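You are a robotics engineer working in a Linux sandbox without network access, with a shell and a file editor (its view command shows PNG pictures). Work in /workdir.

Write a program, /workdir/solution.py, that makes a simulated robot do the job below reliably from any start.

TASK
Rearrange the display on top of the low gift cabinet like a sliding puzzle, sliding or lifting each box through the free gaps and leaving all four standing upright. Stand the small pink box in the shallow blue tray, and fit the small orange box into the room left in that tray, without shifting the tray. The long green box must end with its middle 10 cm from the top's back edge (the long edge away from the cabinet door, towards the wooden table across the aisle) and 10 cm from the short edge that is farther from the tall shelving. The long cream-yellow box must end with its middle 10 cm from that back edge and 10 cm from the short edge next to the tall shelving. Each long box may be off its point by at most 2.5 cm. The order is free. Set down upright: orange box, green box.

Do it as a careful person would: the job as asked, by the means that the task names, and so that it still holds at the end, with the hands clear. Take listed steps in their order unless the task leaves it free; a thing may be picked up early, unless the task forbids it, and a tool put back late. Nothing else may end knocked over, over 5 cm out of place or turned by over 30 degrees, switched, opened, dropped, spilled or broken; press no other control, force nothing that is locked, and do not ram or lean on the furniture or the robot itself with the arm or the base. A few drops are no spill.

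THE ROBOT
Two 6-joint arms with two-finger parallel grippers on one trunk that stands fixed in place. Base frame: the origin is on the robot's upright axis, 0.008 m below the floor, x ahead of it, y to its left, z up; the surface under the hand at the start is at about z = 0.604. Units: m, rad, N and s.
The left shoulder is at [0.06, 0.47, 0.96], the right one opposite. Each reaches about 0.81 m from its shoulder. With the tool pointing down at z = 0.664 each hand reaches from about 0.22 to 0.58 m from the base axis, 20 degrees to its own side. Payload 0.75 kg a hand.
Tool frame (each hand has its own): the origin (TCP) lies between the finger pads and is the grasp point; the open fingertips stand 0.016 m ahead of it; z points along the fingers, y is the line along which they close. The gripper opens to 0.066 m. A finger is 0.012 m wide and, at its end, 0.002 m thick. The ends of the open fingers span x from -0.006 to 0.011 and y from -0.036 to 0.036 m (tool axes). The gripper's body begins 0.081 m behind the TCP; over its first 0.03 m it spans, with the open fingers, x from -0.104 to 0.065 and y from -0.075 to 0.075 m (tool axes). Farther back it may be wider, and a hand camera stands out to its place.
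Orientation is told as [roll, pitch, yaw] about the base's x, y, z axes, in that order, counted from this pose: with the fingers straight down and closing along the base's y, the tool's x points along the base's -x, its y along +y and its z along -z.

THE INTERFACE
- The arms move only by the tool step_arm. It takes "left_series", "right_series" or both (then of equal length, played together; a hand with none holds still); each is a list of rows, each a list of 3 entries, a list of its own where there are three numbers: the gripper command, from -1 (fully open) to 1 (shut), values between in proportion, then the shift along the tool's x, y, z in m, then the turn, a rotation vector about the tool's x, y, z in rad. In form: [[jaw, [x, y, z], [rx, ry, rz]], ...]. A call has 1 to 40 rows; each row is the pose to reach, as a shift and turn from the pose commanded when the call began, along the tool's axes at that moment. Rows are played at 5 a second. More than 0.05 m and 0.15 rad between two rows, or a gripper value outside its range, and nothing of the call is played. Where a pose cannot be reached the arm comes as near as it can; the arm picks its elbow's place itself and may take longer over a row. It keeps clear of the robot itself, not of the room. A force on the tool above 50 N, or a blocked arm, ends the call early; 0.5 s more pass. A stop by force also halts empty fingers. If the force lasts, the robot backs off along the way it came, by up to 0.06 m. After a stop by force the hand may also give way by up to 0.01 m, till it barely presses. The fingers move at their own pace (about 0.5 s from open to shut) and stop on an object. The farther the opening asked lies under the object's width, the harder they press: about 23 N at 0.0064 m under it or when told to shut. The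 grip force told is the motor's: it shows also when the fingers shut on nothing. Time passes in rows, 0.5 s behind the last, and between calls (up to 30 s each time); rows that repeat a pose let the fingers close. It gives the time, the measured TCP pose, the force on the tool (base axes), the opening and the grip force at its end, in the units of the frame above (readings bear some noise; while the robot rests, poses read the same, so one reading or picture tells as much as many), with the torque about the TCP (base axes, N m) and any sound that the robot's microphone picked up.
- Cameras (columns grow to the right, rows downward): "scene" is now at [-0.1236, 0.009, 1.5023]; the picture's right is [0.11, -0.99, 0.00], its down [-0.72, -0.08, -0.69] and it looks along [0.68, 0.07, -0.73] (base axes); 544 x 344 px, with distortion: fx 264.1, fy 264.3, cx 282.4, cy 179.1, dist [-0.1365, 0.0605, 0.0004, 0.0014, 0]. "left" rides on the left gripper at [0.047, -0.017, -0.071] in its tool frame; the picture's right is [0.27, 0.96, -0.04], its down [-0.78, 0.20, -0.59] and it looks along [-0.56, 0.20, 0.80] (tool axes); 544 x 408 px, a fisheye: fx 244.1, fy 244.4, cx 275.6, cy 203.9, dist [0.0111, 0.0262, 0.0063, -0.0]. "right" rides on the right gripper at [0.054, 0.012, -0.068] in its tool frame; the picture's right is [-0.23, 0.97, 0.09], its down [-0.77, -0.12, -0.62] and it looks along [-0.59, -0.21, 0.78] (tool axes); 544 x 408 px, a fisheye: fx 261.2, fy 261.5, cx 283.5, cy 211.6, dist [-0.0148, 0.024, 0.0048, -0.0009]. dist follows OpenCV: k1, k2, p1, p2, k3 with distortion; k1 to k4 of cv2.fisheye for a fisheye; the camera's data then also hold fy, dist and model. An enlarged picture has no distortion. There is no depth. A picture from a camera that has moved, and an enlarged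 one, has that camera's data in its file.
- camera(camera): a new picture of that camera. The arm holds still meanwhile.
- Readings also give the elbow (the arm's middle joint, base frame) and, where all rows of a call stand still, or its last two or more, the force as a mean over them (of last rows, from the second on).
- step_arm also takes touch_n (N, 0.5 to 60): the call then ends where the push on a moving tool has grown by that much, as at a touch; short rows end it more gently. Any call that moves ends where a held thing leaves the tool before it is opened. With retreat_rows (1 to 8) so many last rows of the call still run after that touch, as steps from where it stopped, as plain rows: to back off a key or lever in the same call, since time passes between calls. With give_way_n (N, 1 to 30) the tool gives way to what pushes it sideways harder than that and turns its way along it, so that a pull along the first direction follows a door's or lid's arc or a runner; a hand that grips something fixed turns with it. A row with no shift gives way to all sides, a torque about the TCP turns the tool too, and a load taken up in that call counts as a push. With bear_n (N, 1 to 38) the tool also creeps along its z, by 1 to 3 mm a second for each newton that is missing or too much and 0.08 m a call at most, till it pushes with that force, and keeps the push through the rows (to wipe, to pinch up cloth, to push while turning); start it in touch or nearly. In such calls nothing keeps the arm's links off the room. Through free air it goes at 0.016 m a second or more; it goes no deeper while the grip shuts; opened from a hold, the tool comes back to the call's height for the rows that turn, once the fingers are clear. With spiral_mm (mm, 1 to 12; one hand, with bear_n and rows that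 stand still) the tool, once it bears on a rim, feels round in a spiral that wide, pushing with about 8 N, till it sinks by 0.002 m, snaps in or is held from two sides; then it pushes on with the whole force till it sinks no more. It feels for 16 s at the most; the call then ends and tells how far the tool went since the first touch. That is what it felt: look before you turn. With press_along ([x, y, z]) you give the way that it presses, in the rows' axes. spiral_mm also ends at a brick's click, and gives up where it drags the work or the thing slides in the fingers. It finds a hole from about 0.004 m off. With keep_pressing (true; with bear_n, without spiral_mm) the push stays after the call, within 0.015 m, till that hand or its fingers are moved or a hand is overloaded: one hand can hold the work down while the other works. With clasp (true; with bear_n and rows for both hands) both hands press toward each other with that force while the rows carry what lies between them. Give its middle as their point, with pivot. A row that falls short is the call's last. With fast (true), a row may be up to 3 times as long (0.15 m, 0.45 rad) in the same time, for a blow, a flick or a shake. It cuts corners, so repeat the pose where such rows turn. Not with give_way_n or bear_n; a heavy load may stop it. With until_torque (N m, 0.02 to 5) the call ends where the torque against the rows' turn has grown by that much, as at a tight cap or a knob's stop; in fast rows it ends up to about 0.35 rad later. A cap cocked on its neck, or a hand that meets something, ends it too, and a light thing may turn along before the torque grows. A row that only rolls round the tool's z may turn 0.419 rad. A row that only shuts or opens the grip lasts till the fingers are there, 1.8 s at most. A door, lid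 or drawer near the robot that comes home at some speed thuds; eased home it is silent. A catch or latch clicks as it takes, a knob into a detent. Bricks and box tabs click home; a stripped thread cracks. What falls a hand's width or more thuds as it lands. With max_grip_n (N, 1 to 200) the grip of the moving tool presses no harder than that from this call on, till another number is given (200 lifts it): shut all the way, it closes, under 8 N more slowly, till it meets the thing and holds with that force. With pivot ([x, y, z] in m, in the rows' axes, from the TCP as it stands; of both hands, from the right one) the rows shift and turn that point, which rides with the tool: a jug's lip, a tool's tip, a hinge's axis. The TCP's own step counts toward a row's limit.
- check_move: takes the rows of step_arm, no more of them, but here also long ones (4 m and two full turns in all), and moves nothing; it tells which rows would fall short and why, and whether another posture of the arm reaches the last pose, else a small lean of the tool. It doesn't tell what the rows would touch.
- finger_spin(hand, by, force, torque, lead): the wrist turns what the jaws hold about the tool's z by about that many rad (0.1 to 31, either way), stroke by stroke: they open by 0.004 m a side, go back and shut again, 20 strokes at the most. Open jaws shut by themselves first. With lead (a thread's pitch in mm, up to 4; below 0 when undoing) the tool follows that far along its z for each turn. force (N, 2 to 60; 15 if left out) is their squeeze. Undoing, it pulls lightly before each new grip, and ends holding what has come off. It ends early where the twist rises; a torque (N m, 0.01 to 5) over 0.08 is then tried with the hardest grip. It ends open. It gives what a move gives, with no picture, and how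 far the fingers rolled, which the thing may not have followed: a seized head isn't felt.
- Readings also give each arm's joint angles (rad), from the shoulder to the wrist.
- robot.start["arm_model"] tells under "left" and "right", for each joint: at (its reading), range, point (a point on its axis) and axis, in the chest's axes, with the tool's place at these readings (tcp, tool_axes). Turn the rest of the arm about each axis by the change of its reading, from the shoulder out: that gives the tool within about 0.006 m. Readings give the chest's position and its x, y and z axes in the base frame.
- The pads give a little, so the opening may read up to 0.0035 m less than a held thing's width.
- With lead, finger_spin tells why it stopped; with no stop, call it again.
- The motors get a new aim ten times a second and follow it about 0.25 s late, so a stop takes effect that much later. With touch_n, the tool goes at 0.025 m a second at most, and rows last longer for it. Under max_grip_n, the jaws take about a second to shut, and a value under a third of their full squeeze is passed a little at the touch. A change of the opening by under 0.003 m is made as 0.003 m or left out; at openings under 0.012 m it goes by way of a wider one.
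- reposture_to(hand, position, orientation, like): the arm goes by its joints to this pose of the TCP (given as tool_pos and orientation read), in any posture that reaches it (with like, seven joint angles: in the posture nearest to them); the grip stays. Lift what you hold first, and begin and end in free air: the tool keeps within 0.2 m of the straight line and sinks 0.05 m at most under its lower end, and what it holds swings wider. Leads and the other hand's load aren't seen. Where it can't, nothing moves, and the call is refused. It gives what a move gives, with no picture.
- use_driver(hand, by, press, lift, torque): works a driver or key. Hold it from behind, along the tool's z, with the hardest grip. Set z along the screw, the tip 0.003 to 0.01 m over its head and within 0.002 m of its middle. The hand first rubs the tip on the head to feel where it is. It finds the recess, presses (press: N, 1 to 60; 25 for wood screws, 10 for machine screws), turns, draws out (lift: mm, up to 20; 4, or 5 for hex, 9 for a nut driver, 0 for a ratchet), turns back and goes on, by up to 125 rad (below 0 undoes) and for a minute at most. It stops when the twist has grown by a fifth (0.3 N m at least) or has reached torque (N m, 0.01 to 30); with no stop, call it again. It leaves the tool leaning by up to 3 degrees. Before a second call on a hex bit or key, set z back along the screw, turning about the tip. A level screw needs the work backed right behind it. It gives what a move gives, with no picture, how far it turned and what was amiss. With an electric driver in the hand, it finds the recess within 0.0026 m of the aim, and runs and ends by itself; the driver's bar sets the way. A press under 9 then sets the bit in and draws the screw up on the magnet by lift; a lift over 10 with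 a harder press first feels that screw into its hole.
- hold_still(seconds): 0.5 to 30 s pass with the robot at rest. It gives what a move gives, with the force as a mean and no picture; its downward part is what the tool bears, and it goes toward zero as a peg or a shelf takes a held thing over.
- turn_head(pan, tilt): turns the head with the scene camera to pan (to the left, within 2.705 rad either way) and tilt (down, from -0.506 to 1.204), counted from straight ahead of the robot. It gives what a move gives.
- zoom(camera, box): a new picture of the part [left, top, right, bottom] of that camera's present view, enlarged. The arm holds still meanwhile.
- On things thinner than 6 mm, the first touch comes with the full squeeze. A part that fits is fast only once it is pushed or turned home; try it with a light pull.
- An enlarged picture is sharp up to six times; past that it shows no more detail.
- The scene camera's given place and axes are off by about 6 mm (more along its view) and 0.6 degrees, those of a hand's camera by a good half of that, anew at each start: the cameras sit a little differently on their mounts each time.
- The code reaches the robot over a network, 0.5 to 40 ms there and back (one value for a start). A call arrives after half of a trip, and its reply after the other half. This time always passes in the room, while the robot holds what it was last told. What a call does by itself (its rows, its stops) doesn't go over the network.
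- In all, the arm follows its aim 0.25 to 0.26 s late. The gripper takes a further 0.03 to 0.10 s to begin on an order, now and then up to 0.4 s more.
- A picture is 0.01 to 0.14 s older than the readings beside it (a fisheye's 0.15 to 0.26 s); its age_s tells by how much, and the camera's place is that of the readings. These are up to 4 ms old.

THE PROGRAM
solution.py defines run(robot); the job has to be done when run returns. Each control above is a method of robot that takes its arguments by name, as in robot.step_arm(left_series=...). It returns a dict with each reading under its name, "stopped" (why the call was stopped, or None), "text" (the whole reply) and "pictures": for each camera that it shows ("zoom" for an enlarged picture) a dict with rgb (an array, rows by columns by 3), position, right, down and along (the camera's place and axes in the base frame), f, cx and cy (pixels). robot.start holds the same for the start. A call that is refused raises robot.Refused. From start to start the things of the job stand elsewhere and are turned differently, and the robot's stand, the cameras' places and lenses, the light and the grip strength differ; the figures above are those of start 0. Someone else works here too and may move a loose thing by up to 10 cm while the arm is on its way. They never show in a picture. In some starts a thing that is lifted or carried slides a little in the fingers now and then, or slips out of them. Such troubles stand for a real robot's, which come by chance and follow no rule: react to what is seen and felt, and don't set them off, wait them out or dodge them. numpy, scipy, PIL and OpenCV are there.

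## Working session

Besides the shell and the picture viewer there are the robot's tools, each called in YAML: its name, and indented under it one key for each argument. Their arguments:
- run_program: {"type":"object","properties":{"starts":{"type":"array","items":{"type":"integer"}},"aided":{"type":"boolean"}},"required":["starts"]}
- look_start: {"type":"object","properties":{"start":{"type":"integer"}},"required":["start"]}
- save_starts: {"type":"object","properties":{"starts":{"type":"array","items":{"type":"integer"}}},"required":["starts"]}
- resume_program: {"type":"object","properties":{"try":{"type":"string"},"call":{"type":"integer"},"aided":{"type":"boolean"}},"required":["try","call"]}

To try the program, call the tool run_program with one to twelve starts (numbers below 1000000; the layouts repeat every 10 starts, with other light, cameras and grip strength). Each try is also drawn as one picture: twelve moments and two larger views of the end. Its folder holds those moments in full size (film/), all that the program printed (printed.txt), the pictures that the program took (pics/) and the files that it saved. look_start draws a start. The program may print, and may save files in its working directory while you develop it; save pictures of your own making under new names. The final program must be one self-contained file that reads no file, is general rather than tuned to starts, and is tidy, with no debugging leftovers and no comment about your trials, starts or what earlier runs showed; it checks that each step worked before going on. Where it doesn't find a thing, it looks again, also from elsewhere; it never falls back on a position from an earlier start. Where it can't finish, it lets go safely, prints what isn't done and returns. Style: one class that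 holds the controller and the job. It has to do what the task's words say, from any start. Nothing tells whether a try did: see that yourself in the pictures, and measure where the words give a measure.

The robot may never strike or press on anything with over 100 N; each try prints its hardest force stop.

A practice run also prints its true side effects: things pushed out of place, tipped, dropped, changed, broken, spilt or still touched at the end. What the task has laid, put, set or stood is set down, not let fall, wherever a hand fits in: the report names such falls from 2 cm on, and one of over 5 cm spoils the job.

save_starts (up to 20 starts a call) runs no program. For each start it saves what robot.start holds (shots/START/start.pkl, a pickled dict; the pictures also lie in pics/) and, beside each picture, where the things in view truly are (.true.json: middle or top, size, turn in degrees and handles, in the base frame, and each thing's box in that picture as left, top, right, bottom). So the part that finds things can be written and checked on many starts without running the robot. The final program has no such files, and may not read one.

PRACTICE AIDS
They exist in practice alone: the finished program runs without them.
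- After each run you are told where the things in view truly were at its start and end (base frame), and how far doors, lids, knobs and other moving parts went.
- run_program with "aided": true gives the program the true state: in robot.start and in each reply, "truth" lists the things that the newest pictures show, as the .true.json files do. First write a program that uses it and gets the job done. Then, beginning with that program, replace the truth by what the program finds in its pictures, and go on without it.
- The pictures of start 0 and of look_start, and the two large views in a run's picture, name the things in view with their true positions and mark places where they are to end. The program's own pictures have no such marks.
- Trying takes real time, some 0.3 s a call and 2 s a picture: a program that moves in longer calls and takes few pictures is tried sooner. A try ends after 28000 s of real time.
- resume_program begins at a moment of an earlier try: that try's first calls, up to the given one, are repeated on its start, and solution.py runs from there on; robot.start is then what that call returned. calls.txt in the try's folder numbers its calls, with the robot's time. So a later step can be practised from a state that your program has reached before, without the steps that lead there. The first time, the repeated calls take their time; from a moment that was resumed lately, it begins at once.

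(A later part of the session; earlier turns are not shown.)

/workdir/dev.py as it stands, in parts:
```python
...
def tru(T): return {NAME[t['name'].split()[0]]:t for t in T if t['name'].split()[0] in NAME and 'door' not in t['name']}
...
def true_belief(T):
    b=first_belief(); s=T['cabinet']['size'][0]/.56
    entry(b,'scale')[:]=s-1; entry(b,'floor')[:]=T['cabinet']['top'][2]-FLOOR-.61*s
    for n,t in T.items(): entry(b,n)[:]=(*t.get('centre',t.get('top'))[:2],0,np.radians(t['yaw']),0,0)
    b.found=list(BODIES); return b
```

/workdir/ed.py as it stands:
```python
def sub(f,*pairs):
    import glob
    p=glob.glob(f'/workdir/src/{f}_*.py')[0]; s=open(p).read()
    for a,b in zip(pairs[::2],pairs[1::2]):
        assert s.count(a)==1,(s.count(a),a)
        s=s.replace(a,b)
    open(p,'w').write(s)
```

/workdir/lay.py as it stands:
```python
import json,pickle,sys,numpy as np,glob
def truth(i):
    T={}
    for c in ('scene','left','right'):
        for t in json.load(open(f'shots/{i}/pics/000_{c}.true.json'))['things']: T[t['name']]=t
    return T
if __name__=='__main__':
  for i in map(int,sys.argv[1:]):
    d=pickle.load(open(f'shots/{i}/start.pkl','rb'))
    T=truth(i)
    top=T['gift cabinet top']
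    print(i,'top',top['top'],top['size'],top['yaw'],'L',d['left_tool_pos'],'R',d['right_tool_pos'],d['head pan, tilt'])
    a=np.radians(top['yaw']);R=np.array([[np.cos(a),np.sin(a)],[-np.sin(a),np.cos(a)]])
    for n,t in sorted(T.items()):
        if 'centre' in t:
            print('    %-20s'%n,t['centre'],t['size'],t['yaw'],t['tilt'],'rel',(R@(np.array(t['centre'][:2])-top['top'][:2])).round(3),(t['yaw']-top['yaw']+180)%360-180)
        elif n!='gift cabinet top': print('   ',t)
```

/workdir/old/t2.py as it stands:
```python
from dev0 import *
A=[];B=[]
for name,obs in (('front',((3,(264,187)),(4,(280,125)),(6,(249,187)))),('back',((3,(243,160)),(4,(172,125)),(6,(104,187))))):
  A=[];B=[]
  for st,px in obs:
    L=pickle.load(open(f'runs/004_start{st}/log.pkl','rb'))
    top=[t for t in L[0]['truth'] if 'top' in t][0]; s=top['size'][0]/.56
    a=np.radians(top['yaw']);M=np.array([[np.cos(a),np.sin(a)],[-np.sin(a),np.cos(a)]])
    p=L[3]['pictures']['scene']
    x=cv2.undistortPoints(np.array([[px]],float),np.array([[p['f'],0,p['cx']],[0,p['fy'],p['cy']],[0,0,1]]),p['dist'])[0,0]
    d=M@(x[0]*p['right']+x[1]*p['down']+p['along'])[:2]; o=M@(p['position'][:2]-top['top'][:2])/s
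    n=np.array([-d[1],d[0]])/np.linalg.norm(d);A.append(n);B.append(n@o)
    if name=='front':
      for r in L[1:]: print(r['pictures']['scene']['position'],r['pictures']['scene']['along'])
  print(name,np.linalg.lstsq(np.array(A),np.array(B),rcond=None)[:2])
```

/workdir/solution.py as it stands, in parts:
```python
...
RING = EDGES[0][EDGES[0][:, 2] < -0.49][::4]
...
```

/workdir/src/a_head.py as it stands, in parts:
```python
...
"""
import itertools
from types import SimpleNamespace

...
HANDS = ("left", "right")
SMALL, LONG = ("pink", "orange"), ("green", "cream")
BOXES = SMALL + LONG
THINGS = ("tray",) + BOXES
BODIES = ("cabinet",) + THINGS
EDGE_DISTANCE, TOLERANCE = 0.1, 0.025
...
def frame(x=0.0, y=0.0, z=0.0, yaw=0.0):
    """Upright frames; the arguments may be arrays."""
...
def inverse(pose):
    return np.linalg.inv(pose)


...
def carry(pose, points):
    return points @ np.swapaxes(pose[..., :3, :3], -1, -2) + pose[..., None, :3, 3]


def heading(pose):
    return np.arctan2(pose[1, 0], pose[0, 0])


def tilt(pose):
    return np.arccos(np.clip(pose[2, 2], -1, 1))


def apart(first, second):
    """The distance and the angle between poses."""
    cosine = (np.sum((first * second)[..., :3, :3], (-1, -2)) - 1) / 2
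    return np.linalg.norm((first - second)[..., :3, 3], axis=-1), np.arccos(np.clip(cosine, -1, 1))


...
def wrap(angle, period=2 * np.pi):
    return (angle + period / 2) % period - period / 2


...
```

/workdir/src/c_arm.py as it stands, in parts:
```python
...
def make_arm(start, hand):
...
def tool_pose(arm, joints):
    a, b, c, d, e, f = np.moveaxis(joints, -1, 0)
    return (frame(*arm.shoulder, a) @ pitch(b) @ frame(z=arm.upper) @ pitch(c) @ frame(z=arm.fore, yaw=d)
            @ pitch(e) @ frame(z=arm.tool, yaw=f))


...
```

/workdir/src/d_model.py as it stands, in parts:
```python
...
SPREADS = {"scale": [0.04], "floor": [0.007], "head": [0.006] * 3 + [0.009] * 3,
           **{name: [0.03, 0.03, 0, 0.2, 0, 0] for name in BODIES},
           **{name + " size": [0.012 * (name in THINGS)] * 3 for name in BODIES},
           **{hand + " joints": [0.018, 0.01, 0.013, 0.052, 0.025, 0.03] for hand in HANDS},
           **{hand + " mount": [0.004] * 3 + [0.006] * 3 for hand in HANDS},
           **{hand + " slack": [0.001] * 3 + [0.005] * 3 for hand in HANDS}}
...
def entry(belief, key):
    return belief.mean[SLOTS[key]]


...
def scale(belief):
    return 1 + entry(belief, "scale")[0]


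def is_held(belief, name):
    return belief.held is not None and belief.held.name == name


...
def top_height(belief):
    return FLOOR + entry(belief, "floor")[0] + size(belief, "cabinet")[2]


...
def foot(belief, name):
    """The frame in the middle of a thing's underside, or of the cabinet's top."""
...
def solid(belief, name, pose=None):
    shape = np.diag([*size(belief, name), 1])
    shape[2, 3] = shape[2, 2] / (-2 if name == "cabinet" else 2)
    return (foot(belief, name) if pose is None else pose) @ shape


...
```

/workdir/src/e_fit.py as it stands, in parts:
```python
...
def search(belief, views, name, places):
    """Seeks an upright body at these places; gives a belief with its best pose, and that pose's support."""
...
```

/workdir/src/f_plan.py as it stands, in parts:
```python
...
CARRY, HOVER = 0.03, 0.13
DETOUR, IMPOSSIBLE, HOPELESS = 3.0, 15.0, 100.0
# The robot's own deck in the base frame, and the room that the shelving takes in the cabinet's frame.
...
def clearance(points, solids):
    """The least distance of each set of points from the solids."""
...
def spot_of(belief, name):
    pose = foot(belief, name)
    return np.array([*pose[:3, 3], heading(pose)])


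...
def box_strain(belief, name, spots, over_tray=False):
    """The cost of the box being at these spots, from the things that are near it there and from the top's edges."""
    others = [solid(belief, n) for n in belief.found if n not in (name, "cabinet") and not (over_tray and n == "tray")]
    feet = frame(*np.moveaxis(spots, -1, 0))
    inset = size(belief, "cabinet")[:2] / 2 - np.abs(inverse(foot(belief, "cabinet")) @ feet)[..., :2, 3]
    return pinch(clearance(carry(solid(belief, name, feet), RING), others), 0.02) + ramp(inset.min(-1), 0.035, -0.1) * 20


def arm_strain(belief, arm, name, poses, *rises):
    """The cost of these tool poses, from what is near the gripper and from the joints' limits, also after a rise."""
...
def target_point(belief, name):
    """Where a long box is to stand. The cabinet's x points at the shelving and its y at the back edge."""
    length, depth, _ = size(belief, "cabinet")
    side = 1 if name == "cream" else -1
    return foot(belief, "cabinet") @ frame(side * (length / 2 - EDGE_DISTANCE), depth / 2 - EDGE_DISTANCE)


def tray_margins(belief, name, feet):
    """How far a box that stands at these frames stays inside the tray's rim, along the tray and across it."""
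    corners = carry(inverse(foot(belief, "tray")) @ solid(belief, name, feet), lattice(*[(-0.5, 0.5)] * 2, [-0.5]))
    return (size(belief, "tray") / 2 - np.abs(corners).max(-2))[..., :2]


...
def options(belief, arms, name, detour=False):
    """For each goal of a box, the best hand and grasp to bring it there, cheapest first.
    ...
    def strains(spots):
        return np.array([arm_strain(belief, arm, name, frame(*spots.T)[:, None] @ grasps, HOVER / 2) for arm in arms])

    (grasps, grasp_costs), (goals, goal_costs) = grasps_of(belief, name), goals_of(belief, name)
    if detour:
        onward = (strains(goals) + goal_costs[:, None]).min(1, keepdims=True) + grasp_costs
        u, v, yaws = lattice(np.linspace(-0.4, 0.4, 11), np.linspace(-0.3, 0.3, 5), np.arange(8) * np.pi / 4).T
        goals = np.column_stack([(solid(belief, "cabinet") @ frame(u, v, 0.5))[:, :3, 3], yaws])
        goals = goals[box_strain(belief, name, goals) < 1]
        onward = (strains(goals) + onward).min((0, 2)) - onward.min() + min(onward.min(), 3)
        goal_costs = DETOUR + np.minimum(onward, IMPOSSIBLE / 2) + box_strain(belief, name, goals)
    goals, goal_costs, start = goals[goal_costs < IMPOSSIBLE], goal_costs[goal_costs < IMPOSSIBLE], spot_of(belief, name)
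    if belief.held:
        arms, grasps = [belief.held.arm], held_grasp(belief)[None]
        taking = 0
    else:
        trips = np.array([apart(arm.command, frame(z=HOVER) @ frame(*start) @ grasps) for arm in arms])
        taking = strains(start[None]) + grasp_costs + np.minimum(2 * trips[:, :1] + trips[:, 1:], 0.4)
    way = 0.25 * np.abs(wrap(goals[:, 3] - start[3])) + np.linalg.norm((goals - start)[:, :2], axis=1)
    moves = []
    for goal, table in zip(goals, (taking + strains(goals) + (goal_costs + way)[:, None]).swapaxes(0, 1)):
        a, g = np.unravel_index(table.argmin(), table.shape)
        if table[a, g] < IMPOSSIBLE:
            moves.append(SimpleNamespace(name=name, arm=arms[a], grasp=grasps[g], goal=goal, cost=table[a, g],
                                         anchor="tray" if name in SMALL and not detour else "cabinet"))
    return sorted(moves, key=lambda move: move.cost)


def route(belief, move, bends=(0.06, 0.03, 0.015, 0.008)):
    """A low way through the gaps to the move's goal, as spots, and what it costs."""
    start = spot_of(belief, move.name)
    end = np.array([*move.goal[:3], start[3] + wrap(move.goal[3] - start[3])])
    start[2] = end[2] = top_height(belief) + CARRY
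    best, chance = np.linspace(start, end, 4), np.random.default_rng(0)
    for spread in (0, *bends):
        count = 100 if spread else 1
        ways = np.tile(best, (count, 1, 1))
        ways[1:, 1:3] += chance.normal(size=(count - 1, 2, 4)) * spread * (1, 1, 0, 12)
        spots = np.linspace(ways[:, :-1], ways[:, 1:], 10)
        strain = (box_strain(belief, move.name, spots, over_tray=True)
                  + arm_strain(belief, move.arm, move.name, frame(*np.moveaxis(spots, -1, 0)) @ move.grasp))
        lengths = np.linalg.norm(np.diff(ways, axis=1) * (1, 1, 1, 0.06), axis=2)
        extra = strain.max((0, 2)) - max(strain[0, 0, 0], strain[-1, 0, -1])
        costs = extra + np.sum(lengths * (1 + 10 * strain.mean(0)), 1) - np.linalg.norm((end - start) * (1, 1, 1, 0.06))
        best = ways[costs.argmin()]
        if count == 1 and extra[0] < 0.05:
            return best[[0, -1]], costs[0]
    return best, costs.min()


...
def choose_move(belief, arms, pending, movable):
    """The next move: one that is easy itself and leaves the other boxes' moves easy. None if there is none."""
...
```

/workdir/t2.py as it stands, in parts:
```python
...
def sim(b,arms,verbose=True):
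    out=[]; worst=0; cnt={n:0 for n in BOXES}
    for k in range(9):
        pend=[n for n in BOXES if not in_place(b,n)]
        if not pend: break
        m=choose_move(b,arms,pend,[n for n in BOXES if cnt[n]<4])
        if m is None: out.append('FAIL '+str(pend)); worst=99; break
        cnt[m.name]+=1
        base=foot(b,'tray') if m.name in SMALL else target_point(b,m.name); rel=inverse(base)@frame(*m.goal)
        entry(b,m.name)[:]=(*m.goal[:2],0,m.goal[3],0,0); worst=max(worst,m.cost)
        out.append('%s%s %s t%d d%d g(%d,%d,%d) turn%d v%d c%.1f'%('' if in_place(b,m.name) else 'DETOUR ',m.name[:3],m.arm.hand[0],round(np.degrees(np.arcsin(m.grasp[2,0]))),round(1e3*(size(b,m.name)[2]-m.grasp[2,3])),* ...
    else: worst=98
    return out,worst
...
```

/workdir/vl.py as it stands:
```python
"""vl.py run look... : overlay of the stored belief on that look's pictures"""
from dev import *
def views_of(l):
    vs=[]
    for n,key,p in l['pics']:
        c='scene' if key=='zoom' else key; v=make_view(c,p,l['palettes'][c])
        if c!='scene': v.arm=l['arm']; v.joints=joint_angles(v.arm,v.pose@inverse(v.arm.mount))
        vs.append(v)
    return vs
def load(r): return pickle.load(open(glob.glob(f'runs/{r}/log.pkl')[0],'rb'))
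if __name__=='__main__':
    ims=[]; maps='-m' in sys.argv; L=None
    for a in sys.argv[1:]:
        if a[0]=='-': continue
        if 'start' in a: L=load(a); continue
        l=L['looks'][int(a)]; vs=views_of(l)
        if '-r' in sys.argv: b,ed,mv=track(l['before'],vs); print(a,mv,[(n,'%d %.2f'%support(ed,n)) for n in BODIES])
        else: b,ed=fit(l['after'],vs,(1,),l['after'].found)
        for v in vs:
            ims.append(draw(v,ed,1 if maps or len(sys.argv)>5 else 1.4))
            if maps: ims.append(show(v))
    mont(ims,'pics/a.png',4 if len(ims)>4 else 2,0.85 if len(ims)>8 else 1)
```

```bash
cd /workdir && cat > t8.py <<'E'
from t2 import *
BS=[true_belief(tru(lay.truth(st).values())) for st in range(10)]; SS=[pickle.load(open(f'shots/{st}/start.pkl','rb')) for st in range(10)]
def free(b,n):
    pts=carry(solid(b,n),RING)
    if np.abs(carry(inverse(solid(b,'cabinet')),pts)[:,:2]).max()>.52: return False
    return all(clearance(pts,[solid(b,o)])>.012 and clearance(carry(solid(b,o),RING),[solid(b,n)])>.012 for o in THINGS if o!=n)
def case(seed,mix):
    import copy
    R=np.random.default_rng(seed)
    while True:
        i=R.integers(10); j=R.integers(10) if mix else i; b=copy.deepcopy(BS[i]); o=BS[j]
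        if mix: entry(b,'cabinet')[[0,1,3]]+=R.normal(size=3)*(.01,.03,.04)
        for n in THINGS:
            rel=inverse(foot(o,'cabinet'))@foot(o,n); rel[:3,3]*=scale(b)/scale(o); f=foot(b,'cabinet')@rel
            entry(b,n)[:]=(*f[:2,3],0,heading(f),0,0)
        for n in (THINGS if mix else [BOXES[R.integers(4)]]):
            keep=entry(b,n).copy()
            for _ in range(50):
                a=R.uniform(0,7); d=R.uniform(0,.04) if mix else R.uniform(.03,.1)
                entry(b,n)[:]=keep+(d*np.cos(a),d*np.sin(a),0,R.uniform(-1.6,1.6) if mix and n not in LONG else R.normal()*.15,0,0)
                if free(b,n): break
            else: entry(b,n)[:]=keep
        arms=[make_arm(SS[i],h) for h in HANDS]
        for a in arms: a.command=tool_pose(a,a.rest); entry(b,a.hand+' joints')[:]=R.normal(size=6)*SPREADS['left joints']
        far=max(min(np.linalg.norm(f[:2,3]-a.shoulder[:2]) for a in arms) for f in (foot(b,'tray'),target_point(b,'green'),target_point(b,'cream')))
        if far<.612: return b,arms,(i,j,round(far,3))
if __name__=='__main__':
  W=[]
  for seed in range(int(sys.argv[1]),int(sys.argv[2])):
    b,arms,info=case(seed,int(sys.argv[3])); t=time.time(); out,w=sim(b,arms); W.append(w)
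    if w>5 or len(out)>4: print(seed,*info,'%.0fs'%(time.time()-t),' | '.join(out),flush=True)
  print(np.percentile(W,[25,50,75,90,95]))
E
(OMP_NUM_THREADS=1 python3 t8.py 0 60 0 > /tmp/a.txt &  OMP_NUM_THREADS=1 python3 t8.py 0 60 1 > /tmp/b.txt; wait); cat /tmp/a.txt /tmp/b.txt
```

```text
19 5 5 0.588 10s DETOUR ora r t10 d18 g(195,71,75) turn44 v0 c4.6 | ora l t-30 d18 g(-31,0,-90) turn15 v0 c2.2 | pin l t10 d8 g(42,0,90) turn0 v2 c2.1 | gre l t0 d18 g(0,0,0) turn-13 v0 c0.6 | cre r t0 d18 g(0,0,0) turn0 v0 c0.5
20 8 8 0.586 7s gre l t20 d18 g(0,0,0) turn0 v0 c0.9 | cre r t0 d18 g(0,0,0) turn6 v0 c0.5 | pin r t10 d18 g(42,0,-90) turn-14 v2 c1.6 | DETOUR pin r t10 d18 g(137,-80,-83) turn6 v2 c4.3 | pin r t20 d8 g(-37,0,-90) turn-6 v0 c2.4 | ora r t10 d18 g(42,0,-90) turn0 v0 c1.1
33 8 8 0.586 7s gre l t20 d18 g(0,0,0) turn0 v0 c0.8 | cre r t0 d18 g(0,0,0) turn6 v0 c0.5 | pin r t10 d18 g(42,0,-90) turn-14 v2 c1.6 | DETOUR pin r t10 d18 g(137,-80,-83) turn6 v0 c4.3 | pin r t20 d8 g(-37,0,-90) turn-6 v0 c2.4 | ora r t10 d18 g(42,0,-90) turn-7 v0 c1.2
40 5 5 0.588 3s cre r t0 d18 g(7,0,0) turn0 v0 c0.7 | ora l t20 d8 g(-37,0,-90) turn48 v2 c6.2 | gre l t0 d8 g(0,0,0) turn-10 v0 c2.1 | pin l t10 d18 g(42,0,90) turn0 v0 c1.2
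[1.6 2.4 3.3 4.2 4.3]
3 8 0 0.582 6s gre l t-10 d18 g(0,0,0) turn-13 v0 c0.7 | cre r t0 d18 g(0,0,0) turn-17 v2 c0.6 | pin r t10 d18 g(42,0,90) turn12 v0 c1.2 | ora r t-30 d8 g(-27,0,0) turn-3 v2 c6.5
6 4 5 0.491 5s gre l t0 d18 g(0,0,30) turn13 v0 c1.0 | cre l t0 d18 g(0,0,0) turn-1 v0 c0.5 | ora l t-10 d18 g(46,0,-90) turn-55 v2 c1.3 | pin l t30 d8 g(-40,0,-90) turn-115 v2 c10.8
13 8 8 0.61 10s gre l t0 d18 g(0,0,0) turn4 v0 c0.5 | cre r t0 d18 g(0,0,0) turn6 v0 c0.6 | ora r t-20 d18 g(47,0,-90) turn8 v0 c1.9 | DETOUR pin r t0 d18 g(146,-68,-14) turn-7 v0 c5.7 | DETOUR pin r t0 d18 g(146,-68,-14) turn0 v0 c5.7 | DETOUR pin r t0 d18 g(146,-68,-14) turn0 v0 c5.7 | DETOUR pin r t0 d18 g(146,-68,-14) turn0 v0 c5.7 | DETOUR ora r t-20 d18 g(132,75,76) turn-14 v0 c4.8 | ora r t-20 d18 g(47,0,-90) turn14 v0 c1.9
16 5 5 0.589 8s DETOUR ora r t0 d18 g(136,-156,-41) turn5 v0 c4.1 | pin l t0 d18 g(-37,0,-90) turn-20 v0 c1.3 | ora l t-20 d18 g(42,0,-90) turn131 v2 c2.1 | gre l t0 d18 g(0,0,45) turn22 v0 c1.0 | cre r t20 d18 g(0,0,-15) turn2 v0 c0.8
17 7 8 0.607 11s gre l t0 d18 g(0,0,0) turn4 v0 c0.5 | cre r t20 d18 g(0,0,-15) turn10 v0 c0.9 | ora l t0 d18 g(48,0,-90) turn-9 v0 c1.6 | DETOUR pin l t0 d18 g(152,-33,21) turn-12 v0 c4.7 | DETOUR pin l t0 d18 g(152,-33,21) turn0 v0 c4.6 | DETOUR pin l t0 d18 g(152,-33,21) turn0 v0 c4.6 | DETOUR pin l t0 d18 g(152,-33,21) turn0 v0 c4.6 | DETOUR ora l t-10 d18 g(84,141,-69) turn21 v0 c4.3 | ora l t-10 d18 g(48,0,-90) turn-21 v0 c1.6
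22 7 3 0.609 4s gre l t0 d18 g(0,0,0) turn-21 v0 c0.6 | cre r t20 d18 g(0,0,0) turn-12 v0 c0.8 | pin l t-10 d18 g(48,0,-90) turn-1 v0 c1.5 | ora l t-20 d8 g(-28,-18,0) turn-3 v2 c5.6
24 3 3 0.588 5s gre l t20 d18 g(0,0,15) turn17 v0 c1.0 | cre r t0 d18 g(0,0,-30) turn-32 v0 c0.9 | DETOUR pin l t-30 d8 g(-5,-144,37) turn-59 v0 c5.3 | pin r t10 d18 g(46,0,-90) turn53 v0 c1.9 | ora r t-20 d18 g(-27,0,0) turn-36 v2 c2.3
29 9 0 0.578 4s gre l t10 d18 g(0,0,0) turn18 v0 c0.7 | cre r t20 d18 g(0,0,-15) turn-40 v0 c1.1 | pin l t0 d18 g(46,0,-90) turn-63 v0 c1.9 | ora l t-20 d8 g(-37,0,-90) turn-79 v2 c7.3
30 4 0 0.445 4s pin l t0 d18 g(-46,0,-90) turn6 v0 c1.0 | ora l t0 d18 g(46,0,-90) turn-55 v0 c1.1 | gre l t10 d18 g(0,0,0) turn7 v0 c0.7 | cre l t-10 d8 g(0,0,30) turn13 v0 c5.4
48 1 3 0.588 10s gre l t0 d18 g(0,0,0) turn-7 v0 c0.5 | cre r t20 d18 g(7,0,0) turn4 v0 c1.1 | pin l t-10 d18 g(46,0,-90) turn7 v0 c1.7 | DETOUR ora r t0 d18 g(88,147,-72) turn-11 v0 c5.5 | DETOUR ora r t0 d18 g(88,147,-72) turn0 v0 c5.3 | DETOUR ora r t0 d18 g(88,147,-72) turn0 v0 c5.3 | DETOUR ora r t0 d18 g(88,147,-72) turn0 v0 c5.3 | DETOUR pin l t-10 d18 g(148,-23,-72) turn18 v0 c4.3 | pin l t-10 d18 g(46,0,-90) turn-18 v0 c1.7
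52 9 6 0.582 5s gre l t0 d18 g(0,0,0) turn-28 v0 c0.7 | cre r t20 d18 g(0,0,-15) turn-9 v0 c0.9 | pin l t0 d18 g(41,0,90) turn-31 v2 c1.3 | ora l t-20 d8 g(-27,17,0) turn-24 v2 c6.0
58 1 0 0.572 14s gre l t0 d18 g(0,0,0) turn-1 v0 c0.7 | cre r t0 d18 g(0,0,-15) turn-31 v2 c0.8 | pin l t0 d18 g(46,0,-90) turn10 v0 c1.6 | DETOUR ora l t-10 d18 g(139,91,8) turn9 v0 c4.9 | DETOUR ora l t0 d18 g(139,91,8) turn0 v0 c4.8 | DETOUR ora l t0 d18 g(139,91,8) turn0 v0 c4.8 | DETOUR ora l t0 d18 g(139,91,8) turn0 v0 c4.8 | DETOUR pin l t0 d18 g(147,-44,-82) turn7 v0 c4.1 | pin l t0 d18 g(46,0,-90) turn-7 v0 c1.6
[ 1.8  2.3  3.5  6.6 98. ]
```

```bash
cd /workdir && python3 - <<'E'
from ed import sub
s=open('src/f_plan.py').read()
a=s.index('def route')
s=s[:a]+'''def route(belief, move):
    """A low way through the gaps to the move's goal, as spots, and what it costs beyond a straight and free one."""
    start = spot_of(belief, move.name)
    end = np.array([*move.goal[:3], start[3] + wrap(move.goal[3] - start[3])])
    start[2] = end[2] = top_height(belief) + CARRY
    best, chance = np.linspace(start, end, 4), np.random.default_rng(0)
    for spread in (0, 0.08, 0.04, 0.02, 0.01, 0.005):
        count = 80 if spread else 1
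        ways = np.tile(best, (count, 1, 1))
        ways[1:, 1:3] += chance.normal(size=(count - 1, 2, 4)) * spread * (1, 1, 0, 12)
        spots = np.linspace(ways[:, :-1], ways[:, 1:], 10)
        strain = (box_strain(belief, move.name, spots, over_tray=True)
                  + arm_strain(belief, move.arm, move.name, frame(*np.moveaxis(spots, -1, 0)) @ move.grasp))
        lengths = np.linalg.norm(np.diff(ways, axis=1) * (1, 1, 1, 0.06), axis=2)
        extra = strain.max((0, 2)) - max(strain[0, 0, 0], strain[-1, 0, -1])
        costs = extra + np.sum(lengths * (1 + 10 * strain.mean(0)), 1) - np.linalg.norm((end - start) * (1, 1, 1, 0.06))
        best = ways[costs.argmin()]
        if count == 1 and extra[0] < 0.05:
            return best[[0, -1]], costs[0]
    return best, costs.min()


def tray_half(belief, move):
    return move.anchor == "tray" and (inverse(foot(belief, "tray")) @ frame(*move.goal))[0, 3] > 0


def outlook(belief, arms, pending):
    """What these boxes' moves cost at the least, each with the rest of them out of its way."""
    totals = np.zeros(2)
    for name in pending:
        alone = SimpleNamespace(mean=belief.mean, held=None, found=[n for n in BODIES if n == name or n not in pending])
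        moves = options(alone, arms, name)
        # The small boxes take opposite halves of the tray, one way round or the other.
        totals += [min((m.cost for m in moves if name in LONG or tray_half(belief, m) == (name == small)),
                       default=IMPOSSIBLE) for small in SMALL]
    return totals.min()


def next_stages(stage, arms, name, detour):
    """The best stage that moving this box leads to; for a small box, one for each half of the tray."""
    stages, best = [], {}
    pending = [n for n in BOXES if (detour if n == name else n in stage.pending)]
    for move in options(stage.belief, arms, name, detour)[:20 if detour else 12 if name in SMALL else 5]:
        after = SimpleNamespace(mean=stage.belief.mean.copy(), held=None, found=BODIES)
        entry(after, name)[:] = (*move.goal[:2], 0, move.goal[3], 0, 0)
        stages.append(SimpleNamespace(belief=after, pending=pending, moves=stage.moves + [move],
                                      cost=stage.cost + move.cost, ahead=outlook(after, arms, pending)))
    for new in sorted(stages, key=lambda new: new.cost + new.ahead):
        move = new.moves[-1]
        rival = best.get(tray_half(stage.belief, move))
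        bound = rival.cost + rival.ahead if rival else np.inf
        if new.cost + new.ahead + 0.4 < bound:
            move.route, cost = route(stage.belief, move)
            move.cost, new.cost = move.cost + cost, new.cost + cost
            if cost < IMPOSSIBLE and new.cost + new.ahead < bound:
                best[tray_half(stage.belief, move)] = new
    return best.values()


def plan(belief, arms):
    """An easy series of moves that puts all boxes in place, or as many as can be, by best-first search."""
    def offer(stage):
        rank = stage.cost + 1.2 * stage.ahead + 0.5 * len(stage.pending)
        key = frozenset((m.name, m.detour, tray_half(belief, m)) for m in stage.moves)
        if rank < ranks.get(key, np.inf) - 0.5:
            ranks[key] = rank
            stages.append(stage)
            for name, detour in itertools.product(BOXES, (False, True)):
                free = not stage.belief.held or is_held(stage.belief, name)
                if free and (all(m.name != name for m in stage.moves) if detour else name in stage.pending):
                    heapq.heappush(queue, (rank + DETOUR * detour, next(tickets), stage, name, detour))

    queue, ranks, stages, tickets = [], {}, [], itertools.count()
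    offer(SimpleNamespace(belief=belief, pending=misplaced(belief), moves=[], cost=0, ahead=0))
    for _ in range(80):
        if not queue or any(not stage.pending and stage.cost < queue[0][0] for stage in stages):
            break
        _, _, stage, name, detour = heapq.heappop(queue)
        for new in next_stages(stage, arms, name, detour):
            offer(new)
    return min(stages, key=lambda stage: (len(stage.pending), bool(stage.belief.held), stage.cost)).moves


def in_place(belief, name):
    if is_held(belief, name) or tilt(foot(belief, name)) > 0.1:
        return False
    if name in LONG:
        return apart(foot(belief, name), target_point(belief, name))[0] < 0.6 * TOLERANCE
    return tray_margins(belief, name, foot(belief, name)).min() > 0.001


def misplaced(belief):
    return [name for name in BOXES if not in_place(belief, name)]
'''
open('src/f_plan.py','w').write(s)
sub('f','DETOUR, IMPOSSIBLE, HOPELESS = 3.0, 15.0, 100.0','DETOUR, IMPOSSIBLE = 3.0, 15.0',
'''                                         anchor="tray" if''','''                                         detour=detour, anchor="tray" if''',
'''        onward = (strains(goals) + onward).min((0, 2)) - onward.min() + min(onward.min(), 3)
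''','''        onward = (strains(goals) + onward).min((0, 2)) - onward.min()
''')
sub('a','import itertools\n','import heapq\nimport itertools\n')
s=open('t2.py').read()
s=s.replace("m=choose_move(b,arms,pend,[n for n in BOXES if cnt[n]<4])","t=time.time(); m=(plan(b,arms)+[None])[0]; t=time.time()-t").replace("c%.1f'%","c%.1f %.0fs'%").replace("m.cost))\n    else","m.cost,t))\n    else")
open('t2.py','w').write(s)
E
python3 t2.py 0 1 2 3 4 5 6 7 8 9
```

```text
0 11.8s ora l t20 d18 g(-43,0,-90) turn-6 v2 c1.4 10s | pin l t0 d18 g(43,0,-90) turn4 v0 c1.0 1s | cre r t10 d18 g(0,0,0) turn-17 v0 c0.7 0s | gre l t0 d18 g(0,0,0) turn0 v0 c0.6 0s
1 17.7s cre r t10 d18 g(0,0,0) turn-8 v0 c0.6 8s | gre l t0 d18 g(-7,0,0) turn11 v0 c0.8 6s | pin l t-10 d18 g(37,0,-90) turn24 v0 c1.4 3s | ora l t-20 d8 g(-37,0,-90) turn15 v0 c3.1 0s
2 25.3s gre l t0 d18 g(0,0,0) turn5 v0 c0.5 11s | pin l t0 d18 g(43,0,-90) turn72 v2 c1.6 9s | cre r t20 d18 g(0,0,-60) turn-62 v2 c1.9 5s | ora l t-20 d18 g(-43,0,-90) turn75 v0 c1.9 0s
3 13.0s pin r t-30 d8 g(-37,0,-90) turn-16 v0 c3.3 7s | ora r t-10 d18 g(41,0,-90) turn18 v0 c2.1 6s | cre r t0 d18 g(7,0,0) turn0 v0 c0.7 0s | gre l t-10 d18 g(0,0,0) turn-5 v0 c0.7 0s
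4 6.2s pin l t0 d18 g(-46,0,-90) turn49 v0 c1.1 4s | ora l t10 d18 g(46,0,-90) turn4 v2 c1.0 2s | gre l t0 d18 g(0,0,0) turn8 v0 c0.5 0s | cre l t0 d18 g(0,0,0) turn4 v0 c0.5 0s
5 11.8s ora l t-30 d8 g(-31,0,-90) turn49 v2 c4.0 9s | cre r t0 d18 g(0,0,0) turn0 v0 c0.5 2s | gre l t0 d18 g(0,0,0) turn-13 v0 c0.6 1s | pin l t10 d18 g(42,0,90) turn0 v0 c1.5 0s
6 11.5s cre r t20 d18 g(0,0,0) turn-2 v0 c0.8 9s | ora r t0 d18 g(-47,0,-90) turn-62 v0 c1.1 2s | pin r t0 d18 g(47,0,-90) turn-4 v2 c0.9 1s | gre r t0 d18 g(0,0,0) turn-17 v0 c0.6 0s
7 17.5s cre r t30 d18 g(0,0,-15) turn-16 v0 c1.3 8s | gre l t0 d18 g(0,0,-45) turn-45 v0 c1.0 5s | pin l t10 d18 g(-48,0,-90) turn-66 v2 c2.0 4s | ora l t-20 d8 g(28,-18,0) turn-4 v2 c2.4 0s
8 26.1s gre l t20 d18 g(0,0,0) turn0 v0 c0.8 13s | cre r t0 d18 g(0,0,0) turn6 v0 c0.5 8s | ora r t20 d8 g(-31,0,-90) turn-3 v0 c2.7 5s | pin r t0 d18 g(42,0,-90) turn-14 v0 c1.9 0s
9 24.8s cre r t20 d18 g(0,0,-15) turn-16 v0 c0.9 11s | gre l t10 d18 g(0,0,0) turn-2 v0 c0.7 8s | pin l t-10 d18 g(41,0,-90) turn81 v2 c2.5 5s | ora l t0 d18 g(-41,0,-90) turn96 v0 c1.5 0s
```

```bash
cd /workdir && python3 - <<'E'
from ed import sub
s=open('src/f_plan.py').read()
a=s.index('def outlook'); b=s.index('def plan(')
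s=s[:a]+'''def outlook(belief, arms, pending, away=()):
    """What these boxes' moves cost at the least, each with the rest of them out of its way."""
    totals = np.zeros(2)
    for name in pending:
        there = [n for n in BODIES if n == name or n not in (*pending, *away)]
        moves = options(SimpleNamespace(mean=belief.mean, held=None, found=there), arms, name)
        # The small boxes take opposite halves of the tray, one way round or the other.
        totals += [min((m.cost for m in moves if name in LONG or tray_half(belief, m) == (name == small)),
                       default=IMPOSSIBLE) for small in SMALL]
    return totals.min()


def next_stages(stage, arms, name, detour):
    """The best stage that moving this box leads to; for a small box, one for each half of the tray."""
    others = [n for n in stage.pending if n != name]
    pending, best = others + [name] * detour, {}
    least = stage.ahead if detour else outlook(stage.belief, arms, others, [name])
    for move in options(stage.belief, arms, name, detour)[:16]:
        half = tray_half(stage.belief, move)
        bound = best[half].cost + best[half].ahead if half in best else np.inf
        # The tray is the tight place, so it is filled early.
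        cost = stage.cost + move.cost + 0.2 * len(set(pending) & set(SMALL))
        if cost + least + 0.4 > bound:
            continue
        after = SimpleNamespace(mean=stage.belief.mean.copy(), held=None, found=BODIES)
        entry(after, name)[:] = (*move.goal[:2], 0, move.goal[3], 0, 0)
        ahead = outlook(after, arms, pending)
        if cost + ahead + 0.4 > bound:
            continue
        move.route, extra = route(stage.belief, move)
        if extra < IMPOSSIBLE and cost + extra + ahead < bound:
            best[half] = SimpleNamespace(belief=after, pending=pending, moves=stage.moves + [move],
                                         cost=cost + extra, ahead=ahead)
    return best.values()


'''+s[b:]
open('src/f_plan.py','w').write(s)
sub('f','''    queue, ranks, stages, tickets = [], {}, [], itertools.count()
    offer(SimpleNamespace(belief=belief, pending=misplaced(belief), moves=[], cost=0, ahead=0))
''','''    queue, ranks, stages, tickets, pending = [], {}, [], itertools.count(), misplaced(belief)
    resting = SimpleNamespace(mean=belief.mean.copy())
    for name in pending:
        entry(resting, name)[:] = (*spot_of(belief, name) * (1, 1, 0, 1), 0, 0)
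    offer(SimpleNamespace(belief=belief, pending=pending, moves=[], cost=0, ahead=outlook(resting, arms, pending)))
''')
sub('f','''    resting = SimpleNamespace(mean=belief.mean.copy())
    for name in pending:
        entry(resting, name)[:] = (*spot_of(belief, name) * (1, 1, 0, 1), 0, 0)
    offer(SimpleNamespace(belief=belief, pending=pending, moves=[], cost=0, ahead=outlook(resting, arms, pending)))
''','''    ahead = 1 + outlook(belief, arms, [name for name in pending if not is_held(belief, name)])
    offer(SimpleNamespace(belief=belief, pending=pending, moves=[], cost=0, ahead=ahead))
''')
s=open('t2.py').read()
s=s.replace("        cnt[m.name]+=1\n","        m.cost+=route(b,m)[1]\n")
open('t2.py','w').write(s)
E
export OMP_NUM_THREADS=1; python3 t2.py 0 1 2 3 4 5 6 7 8 9;  python3 -m cProfile -s tottime t2.py 8 | head -24 | cut -c1-130
```

```text
0 1.5s pin l t-10 d18 g(-38,0,-90) turn4 v2 c1.4 1s | ora l t0 d18 g(43,0,-90) turn-6 v0 c1.1 0s | gre l t0 d18 g(0,0,0) turn0 v0 c0.6 0s | cre r t10 d18 g(0,0,0) turn-17 v0 c0.7 0s
1 2.1s pin l t-10 d18 g(37,0,-90) turn24 v2 c1.4 2s | ora l t-20 d8 g(-37,0,-90) turn15 v0 c3.1 0s | gre l t0 d18 g(-7,0,0) turn11 v0 c0.8 0s | cre r t10 d18 g(0,0,0) turn-8 v0 c0.6 0s
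2 7.2s pin l t0 d18 g(43,0,-90) turn72 v2 c1.8 3s | gre l t0 d18 g(0,0,0) turn5 v0 c0.5 3s | cre r t20 d18 g(0,0,-60) turn-62 v2 c1.9 1s | ora l t-20 d18 g(-43,0,-90) turn75 v0 c1.9 0s
3 1.1s pin r t-30 d8 g(-37,0,-90) turn-16 v0 c3.3 1s | ora r t-10 d18 g(41,0,-90) turn18 v0 c2.1 0s | gre l t-10 d18 g(0,0,0) turn-5 v0 c0.7 0s | cre r t0 d18 g(7,0,0) turn0 v0 c0.7 0s
4 1.4s pin l t0 d18 g(-46,0,-90) turn49 v0 c1.1 1s | ora l t10 d18 g(46,0,-90) turn4 v2 c1.0 0s | gre l t0 d18 g(0,0,0) turn8 v0 c0.5 0s | cre l t0 d18 g(0,0,0) turn4 v0 c0.5 0s
5 7.0s ora l t-30 d8 g(-31,0,-90) turn49 v2 c4.0 6s | pin l t10 d8 g(42,0,90) turn0 v2 c2.1 0s | gre l t0 d18 g(0,0,0) turn-13 v0 c0.6 0s | cre r t0 d18 g(0,0,0) turn0 v0 c0.5 0s
6 1.9s pin r t0 d18 g(47,0,-90) turn-4 v2 c0.9 1s | ora r t-20 d18 g(-47,0,-90) turn-62 v2 c3.0 0s | gre r t0 d18 g(0,0,0) turn-17 v0 c0.6 0s | cre r t20 d18 g(0,0,0) turn-2 v0 c0.8 0s
7 2.4s pin l t10 d18 g(-48,0,-90) turn-66 v2 c2.0 2s | ora l t-20 d8 g(28,-18,0) turn-4 v2 c2.4 0s | gre l t0 d18 g(0,0,-45) turn-45 v0 c1.0 0s | cre r t30 d18 g(0,0,-15) turn-16 v0 c1.3 0s
8 2.5s pin r t20 d18 g(-37,0,-90) turn-14 v2 c2.6 2s | ora r t0 d18 g(42,0,-90) turn-3 v0 c1.4 0s | gre l t20 d18 g(0,0,0) turn0 v0 c0.8 0s | cre r t0 d18 g(0,0,0) turn6 v0 c0.5 0s
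9 1.9s pin l t-10 d18 g(37,0,-90) turn81 v2 c2.4 1s | ora l t0 d18 g(-41,0,-90) turn-83 v2 c1.9 0s | gre l t10 d18 g(0,0,0) turn-2 v0 c0.7 0s | cre r t20 d18 g(0,0,-15) turn-16 v0 c0.9 0s
8 3.0s pin r t20 d18 g(-37,0,-90) turn-14 v2 c2.6 2s | ora r t0 d18 g(42,0,-90) turn-3 v0 c1.4 0s | gre l t20 d18 g(0,0,0) turn0 v
         917269 function calls (900598 primitive calls) in 3.425 seconds

   Ordered by: internal time

   ncalls  tottime  percall  cumtime  percall filename:lineno(function)
     2435    0.763    0.000    0.770    0.000 a_head.py:68(carry)
      606    0.482    0.001    1.233    0.002 f_plan.py:41(clearance)
      388    0.342    0.001    0.697    0.002 c_arm.py:38(joint_angles)
     6286    0.207    0.000    0.293    0.000 a_head.py:36(frame)
     5420    0.206    0.000    0.206    0.000 {method 'reduce' of 'numpy.ufunc' objects}
      388    0.175    0.000    2.280    0.006 f_plan.py:74(arm_strain)
      479    0.090    0.000    0.219    0.000 a_head.py:47(pitch)
      170    0.079    0.000    1.951    0.011 f_plan.py:130(strains)
    40118    0.070    0.000    0.070    0.000 {built-in method numpy.array}
      388    0.056    0.000    0.783    0.002 f_plan.py:24(joints_for)
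      394    0.040    0.000    0.040    0.000 {built-in method marshal.loads}
     2987    0.039    0.000    0.074    0.000 _linalg.py:557(inv)
    70/67    0.038    0.001    0.041    0.001 {built-in method _imp.create_dynamic}
       85    0.027    0.000    2.119    0.025 f_plan.py:125(options)
     3201    0.027    0.000    0.035    0.000 _stride_tricks_impl.py:340(_broadcast_to)
     3190    0.026    0.000    0.026    0.000 {Rodrigues}
      133    0.022    0.000    0.410    0.003 f_plan.py:66(box_strain)
     2163    0.019    0.000    0.031    0.000 _linalg.py:2623(norm)
```

```bash
cd /workdir && python3 - <<'E'
from ed import sub
sub('f','rank = stage.cost + 1.2 * stage.ahead + 0.5 * len(stage.pending)','rank = stage.cost + stage.ahead + 0.7 * len(stage.pending)',
'ahead = 1 + outlook(','ahead = bool(belief.held) + outlook(')
E
export OMP_NUM_THREADS=1; python3 t2.py 0 1 2 3 4 5 6 7 8 9; (python3 t8.py 0 60 0 > /tmp/a.txt &  python3 t8.py 0 60 1 > /tmp/b.txt; wait); cat /tmp/a.txt /tmp/b.txt
```

```text
0 1.4s pin l t-10 d18 g(-38,0,-90) turn4 v2 c1.4 1s | ora l t0 d18 g(43,0,-90) turn-6 v0 c1.1 0s | gre l t0 d18 g(0,0,0) turn0 v0 c0.6 0s | cre r t10 d18 g(0,0,0) turn-17 v0 c0.7 0s
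1 3.5s ora l t-30 d8 g(-30,0,-90) turn15 v0 c2.6 3s | pin l t-10 d18 g(41,0,-90) turn24 v2 c1.8 0s | gre l t0 d18 g(-7,0,0) turn11 v0 c0.8 0s | cre r t10 d18 g(0,0,0) turn-8 v0 c0.6 0s
2 7.9s pin l t0 d18 g(43,0,-90) turn72 v2 c1.8 3s | gre l t0 d18 g(0,0,0) turn5 v0 c0.5 3s | cre r t20 d18 g(0,0,-60) turn-62 v2 c1.9 1s | ora l t-20 d18 g(-43,0,-90) turn75 v0 c1.9 0s
3 1.3s pin r t-30 d8 g(-37,0,-90) turn-16 v0 c3.3 1s | ora r t-10 d18 g(41,0,-90) turn18 v0 c2.1 0s | gre l t-10 d18 g(0,0,0) turn-5 v0 c0.7 0s | cre r t0 d18 g(7,0,0) turn0 v0 c0.7 0s
4 1.5s pin l t0 d18 g(-46,0,-90) turn49 v0 c1.1 1s | ora l t10 d18 g(46,0,-90) turn4 v2 c1.0 0s | gre l t0 d18 g(0,0,0) turn8 v0 c0.5 0s | cre l t0 d18 g(0,0,0) turn4 v0 c0.5 0s
5 2.9s ora l t-30 d8 g(-31,0,-90) turn49 v2 c4.0 2s | pin l t10 d8 g(42,0,90) turn0 v2 c2.1 0s | gre l t0 d18 g(0,0,0) turn-13 v0 c0.6 0s | cre r t0 d18 g(0,0,0) turn0 v0 c0.5 0s
6 2.0s pin r t0 d18 g(47,0,-90) turn-4 v2 c0.9 1s | gre r t0 d18 g(0,0,0) turn-17 v0 c0.6 1s | cre r t20 d18 g(0,0,0) turn-2 v0 c0.8 0s | ora r t0 d18 g(-47,0,-90) turn-62 v0 c1.1 0s
7 9.1s gre l t0 d18 g(0,0,-45) turn-45 v0 c1.0 5s | cre r t30 d18 g(0,0,-15) turn-16 v0 c1.3 3s | pin l t10 d18 g(-48,0,-90) turn-66 v2 c2.0 1s | ora l t-20 d8 g(28,-18,0) turn-4 v2 c2.4 0s
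8 23.8s gre l t20 d18 g(0,0,0) turn0 v0 c0.8 14s | cre r t0 d18 g(0,0,0) turn6 v0 c0.5 7s | pin r t20 d18 g(-37,0,-90) turn-14 v2 c2.7 3s | ora r t0 d18 g(42,0,-90) turn-3 v0 c1.4 0s
9 6.5s gre l t10 d18 g(0,0,0) turn-2 v0 c0.7 4s | cre r t20 d18 g(0,0,-15) turn-16 v0 c0.9 2s | pin l t-10 d18 g(37,0,-90) turn81 v2 c2.5 1s | ora l t0 d18 g(-41,0,-90) turn96 v0 c1.6 0s
19 5 5 0.588 72s gre l t0 d18 g(0,0,0) turn-13 v0 c0.6 10s | pin l t10 d18 g(42,0,90) turn0 v0 c1.2 26s | cre r t0 d18 g(0,0,0) turn0 v0 c0.5 9s | DETOUR ora r t-10 d18 g(187,26,30) turn0 v0 c3.5 12s | DETOUR pin l t10 d18 g(116,-99,75) turn-14 v2 c3.7 13s | pin l t20 d8 g(-31,0,90) turn14 v2 c2.2 2s | ora l t-10 d18 g(42,0,-90) turn60 v0 c1.7 0s
[2.1 2.4 3.3 3.7 4.1]
6 4 5 0.491 9s gre l t0 d18 g(0,0,30) turn13 v0 c1.0 5s | cre l t0 d18 g(0,0,0) turn-1 v0 c0.5 3s | ora l t-10 d18 g(-46,0,-90) turn-55 v0 c1.4 1s | pin l t30 d8 g(46,0,-90) turn-115 v2 c10.8 0s
16 5 5 0.589 6s pin l t0 d18 g(-42,0,-90) turn-20 v0 c1.3 2s | gre l t0 d18 g(0,0,45) turn22 v0 c1.0 1s | cre r t20 d18 g(0,0,-15) turn2 v0 c0.8 1s | DETOUR ora r t0 d18 g(136,-156,-41) turn5 v0 c3.5 1s | ora l t-20 d18 g(42,0,-90) turn131 v2 c2.1 0s
24 3 3 0.588 5s gre l t20 d18 g(0,0,15) turn17 v0 c1.0 3s | cre r t0 d18 g(0,0,-30) turn-32 v0 c0.9 1s | ora r t0 d18 g(46,0,-90) turn53 v0 c1.9 0s | pin r t-10 d8 g(-27,0,0) turn83 v2 c7.9 0s
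30 4 0 0.445 2s pin l t0 d18 g(46,0,-90) turn6 v0 c0.9 1s | ora l t0 d18 g(-46,0,-90) turn-55 v2 c1.7 1s | gre l t10 d18 g(0,0,0) turn7 v0 c0.7 0s | cre l t-10 d8 g(0,0,30) turn13 v0 c5.4 0s
[1.9 2.5 3.3 4.4 4.6]
```

```bash
cd /workdir && grep "look\|STEP" runs/012_start7/printed.txt | cut -c1-200 | tail -12; python3 vl.py 012_start7 16 19 012_start3 19 23 -m
```

```text
  look12 #73 t99 cpu2.1 cab 98/94 tra 98/73 pin 58/151 ora 92/50 gre 49/53 cre 64/75  hand 67/197 slack [-0.   0.1 -0.2 -1.5  1.5  0.6] 
  look13 #78 t107 cpu1.6 cab 98/93 tra 100/73 pin 75/136 ora 98/50 gre 7/42 cre 65/75  hand 71/180 slack [-0.1 -0.   0.1 -0.9  1.1  0.1] HELD [2.6 0.1] depth 18.1 lean -9.3 side -0.4 twist -0.1 gap -4
STEP pink left held lean -9 grasp [ 2.6  0.1 89.9] goal [561.2 199.8 606.7] 11 vias 2 cost 6.11
  look14 #81 t115 cpu1.5 cab 98/100 tra 92/85 pin 86/129 ora 100/50 gre 55/113 cre 68/75  hand 77/198 slack [-0.2 -0.   0.   0.7 -1.3  0.6] HELD [ 1.7 -0. ] depth 17.9 lean -10.6 side -0.3 twist -0.1 
STEP pink left held lean -11 grasp [ 1.7 -0.  90.1] goal [561.  199.8 606.6] 11 vias 0 cost 5.56
  look15 #85 t119 cpu1.5 cab 99/101 tra 92/83 pin 90/122 ora 95/49 gre 69/110 cre 66/75  hand 87/188 slack [-0.2 -0.1  0.1  0.6 -1.5  0.3] HELD [ 2.  -0.2] depth 17.8 lean -10.6 side -0.2 twist -0.0 g
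  look16 #94 t130 cpu1.5 cab 97/124 tra 78/82 pin 100/101 ora 93/49 gre 53/139 cre 65/75  hand 71/202 slack [-0.3 -0.3  0.4 -0.4  0.4 -0.7] 
STEP orange left free lean 20 grasp [-20.    0.   98.9] goal [575.  128.1 606.1] 11 vias 2 cost 4.59
  look17 #97 t136 cpu2.1 cab 100/133 tra 72/48 pin 88/94 ora 97/104 gre 50/102 cre 72/142  hand 79/299 slack [ 0.1 -0.1 -0.2  1.3  0.5  0.1] 
STEP orange left free lean 20 grasp [-20.    0.   98.9] goal [575.  128.  605.8] 11 vias 2 cost 4.45
  look18 #103 t144 cpu1.4 cab 100/110 tra 75/54 pin 79/86 ora 97/128 gre 51/70 cre 57/127  hand 77/324 slack [ 0.1 -0.2 -0.1  1.3  0.7 -0.3] 
  look19 #106 t148 cpu2.4 cab 100/100 tra 72/48 pin 76/63 ora 93/160 gre 59/54 cre 46/97  hand 78/293 slack [-0.1 -0.3  0.1  0.5 -0.7  0.4] MOVED ['pink']
```

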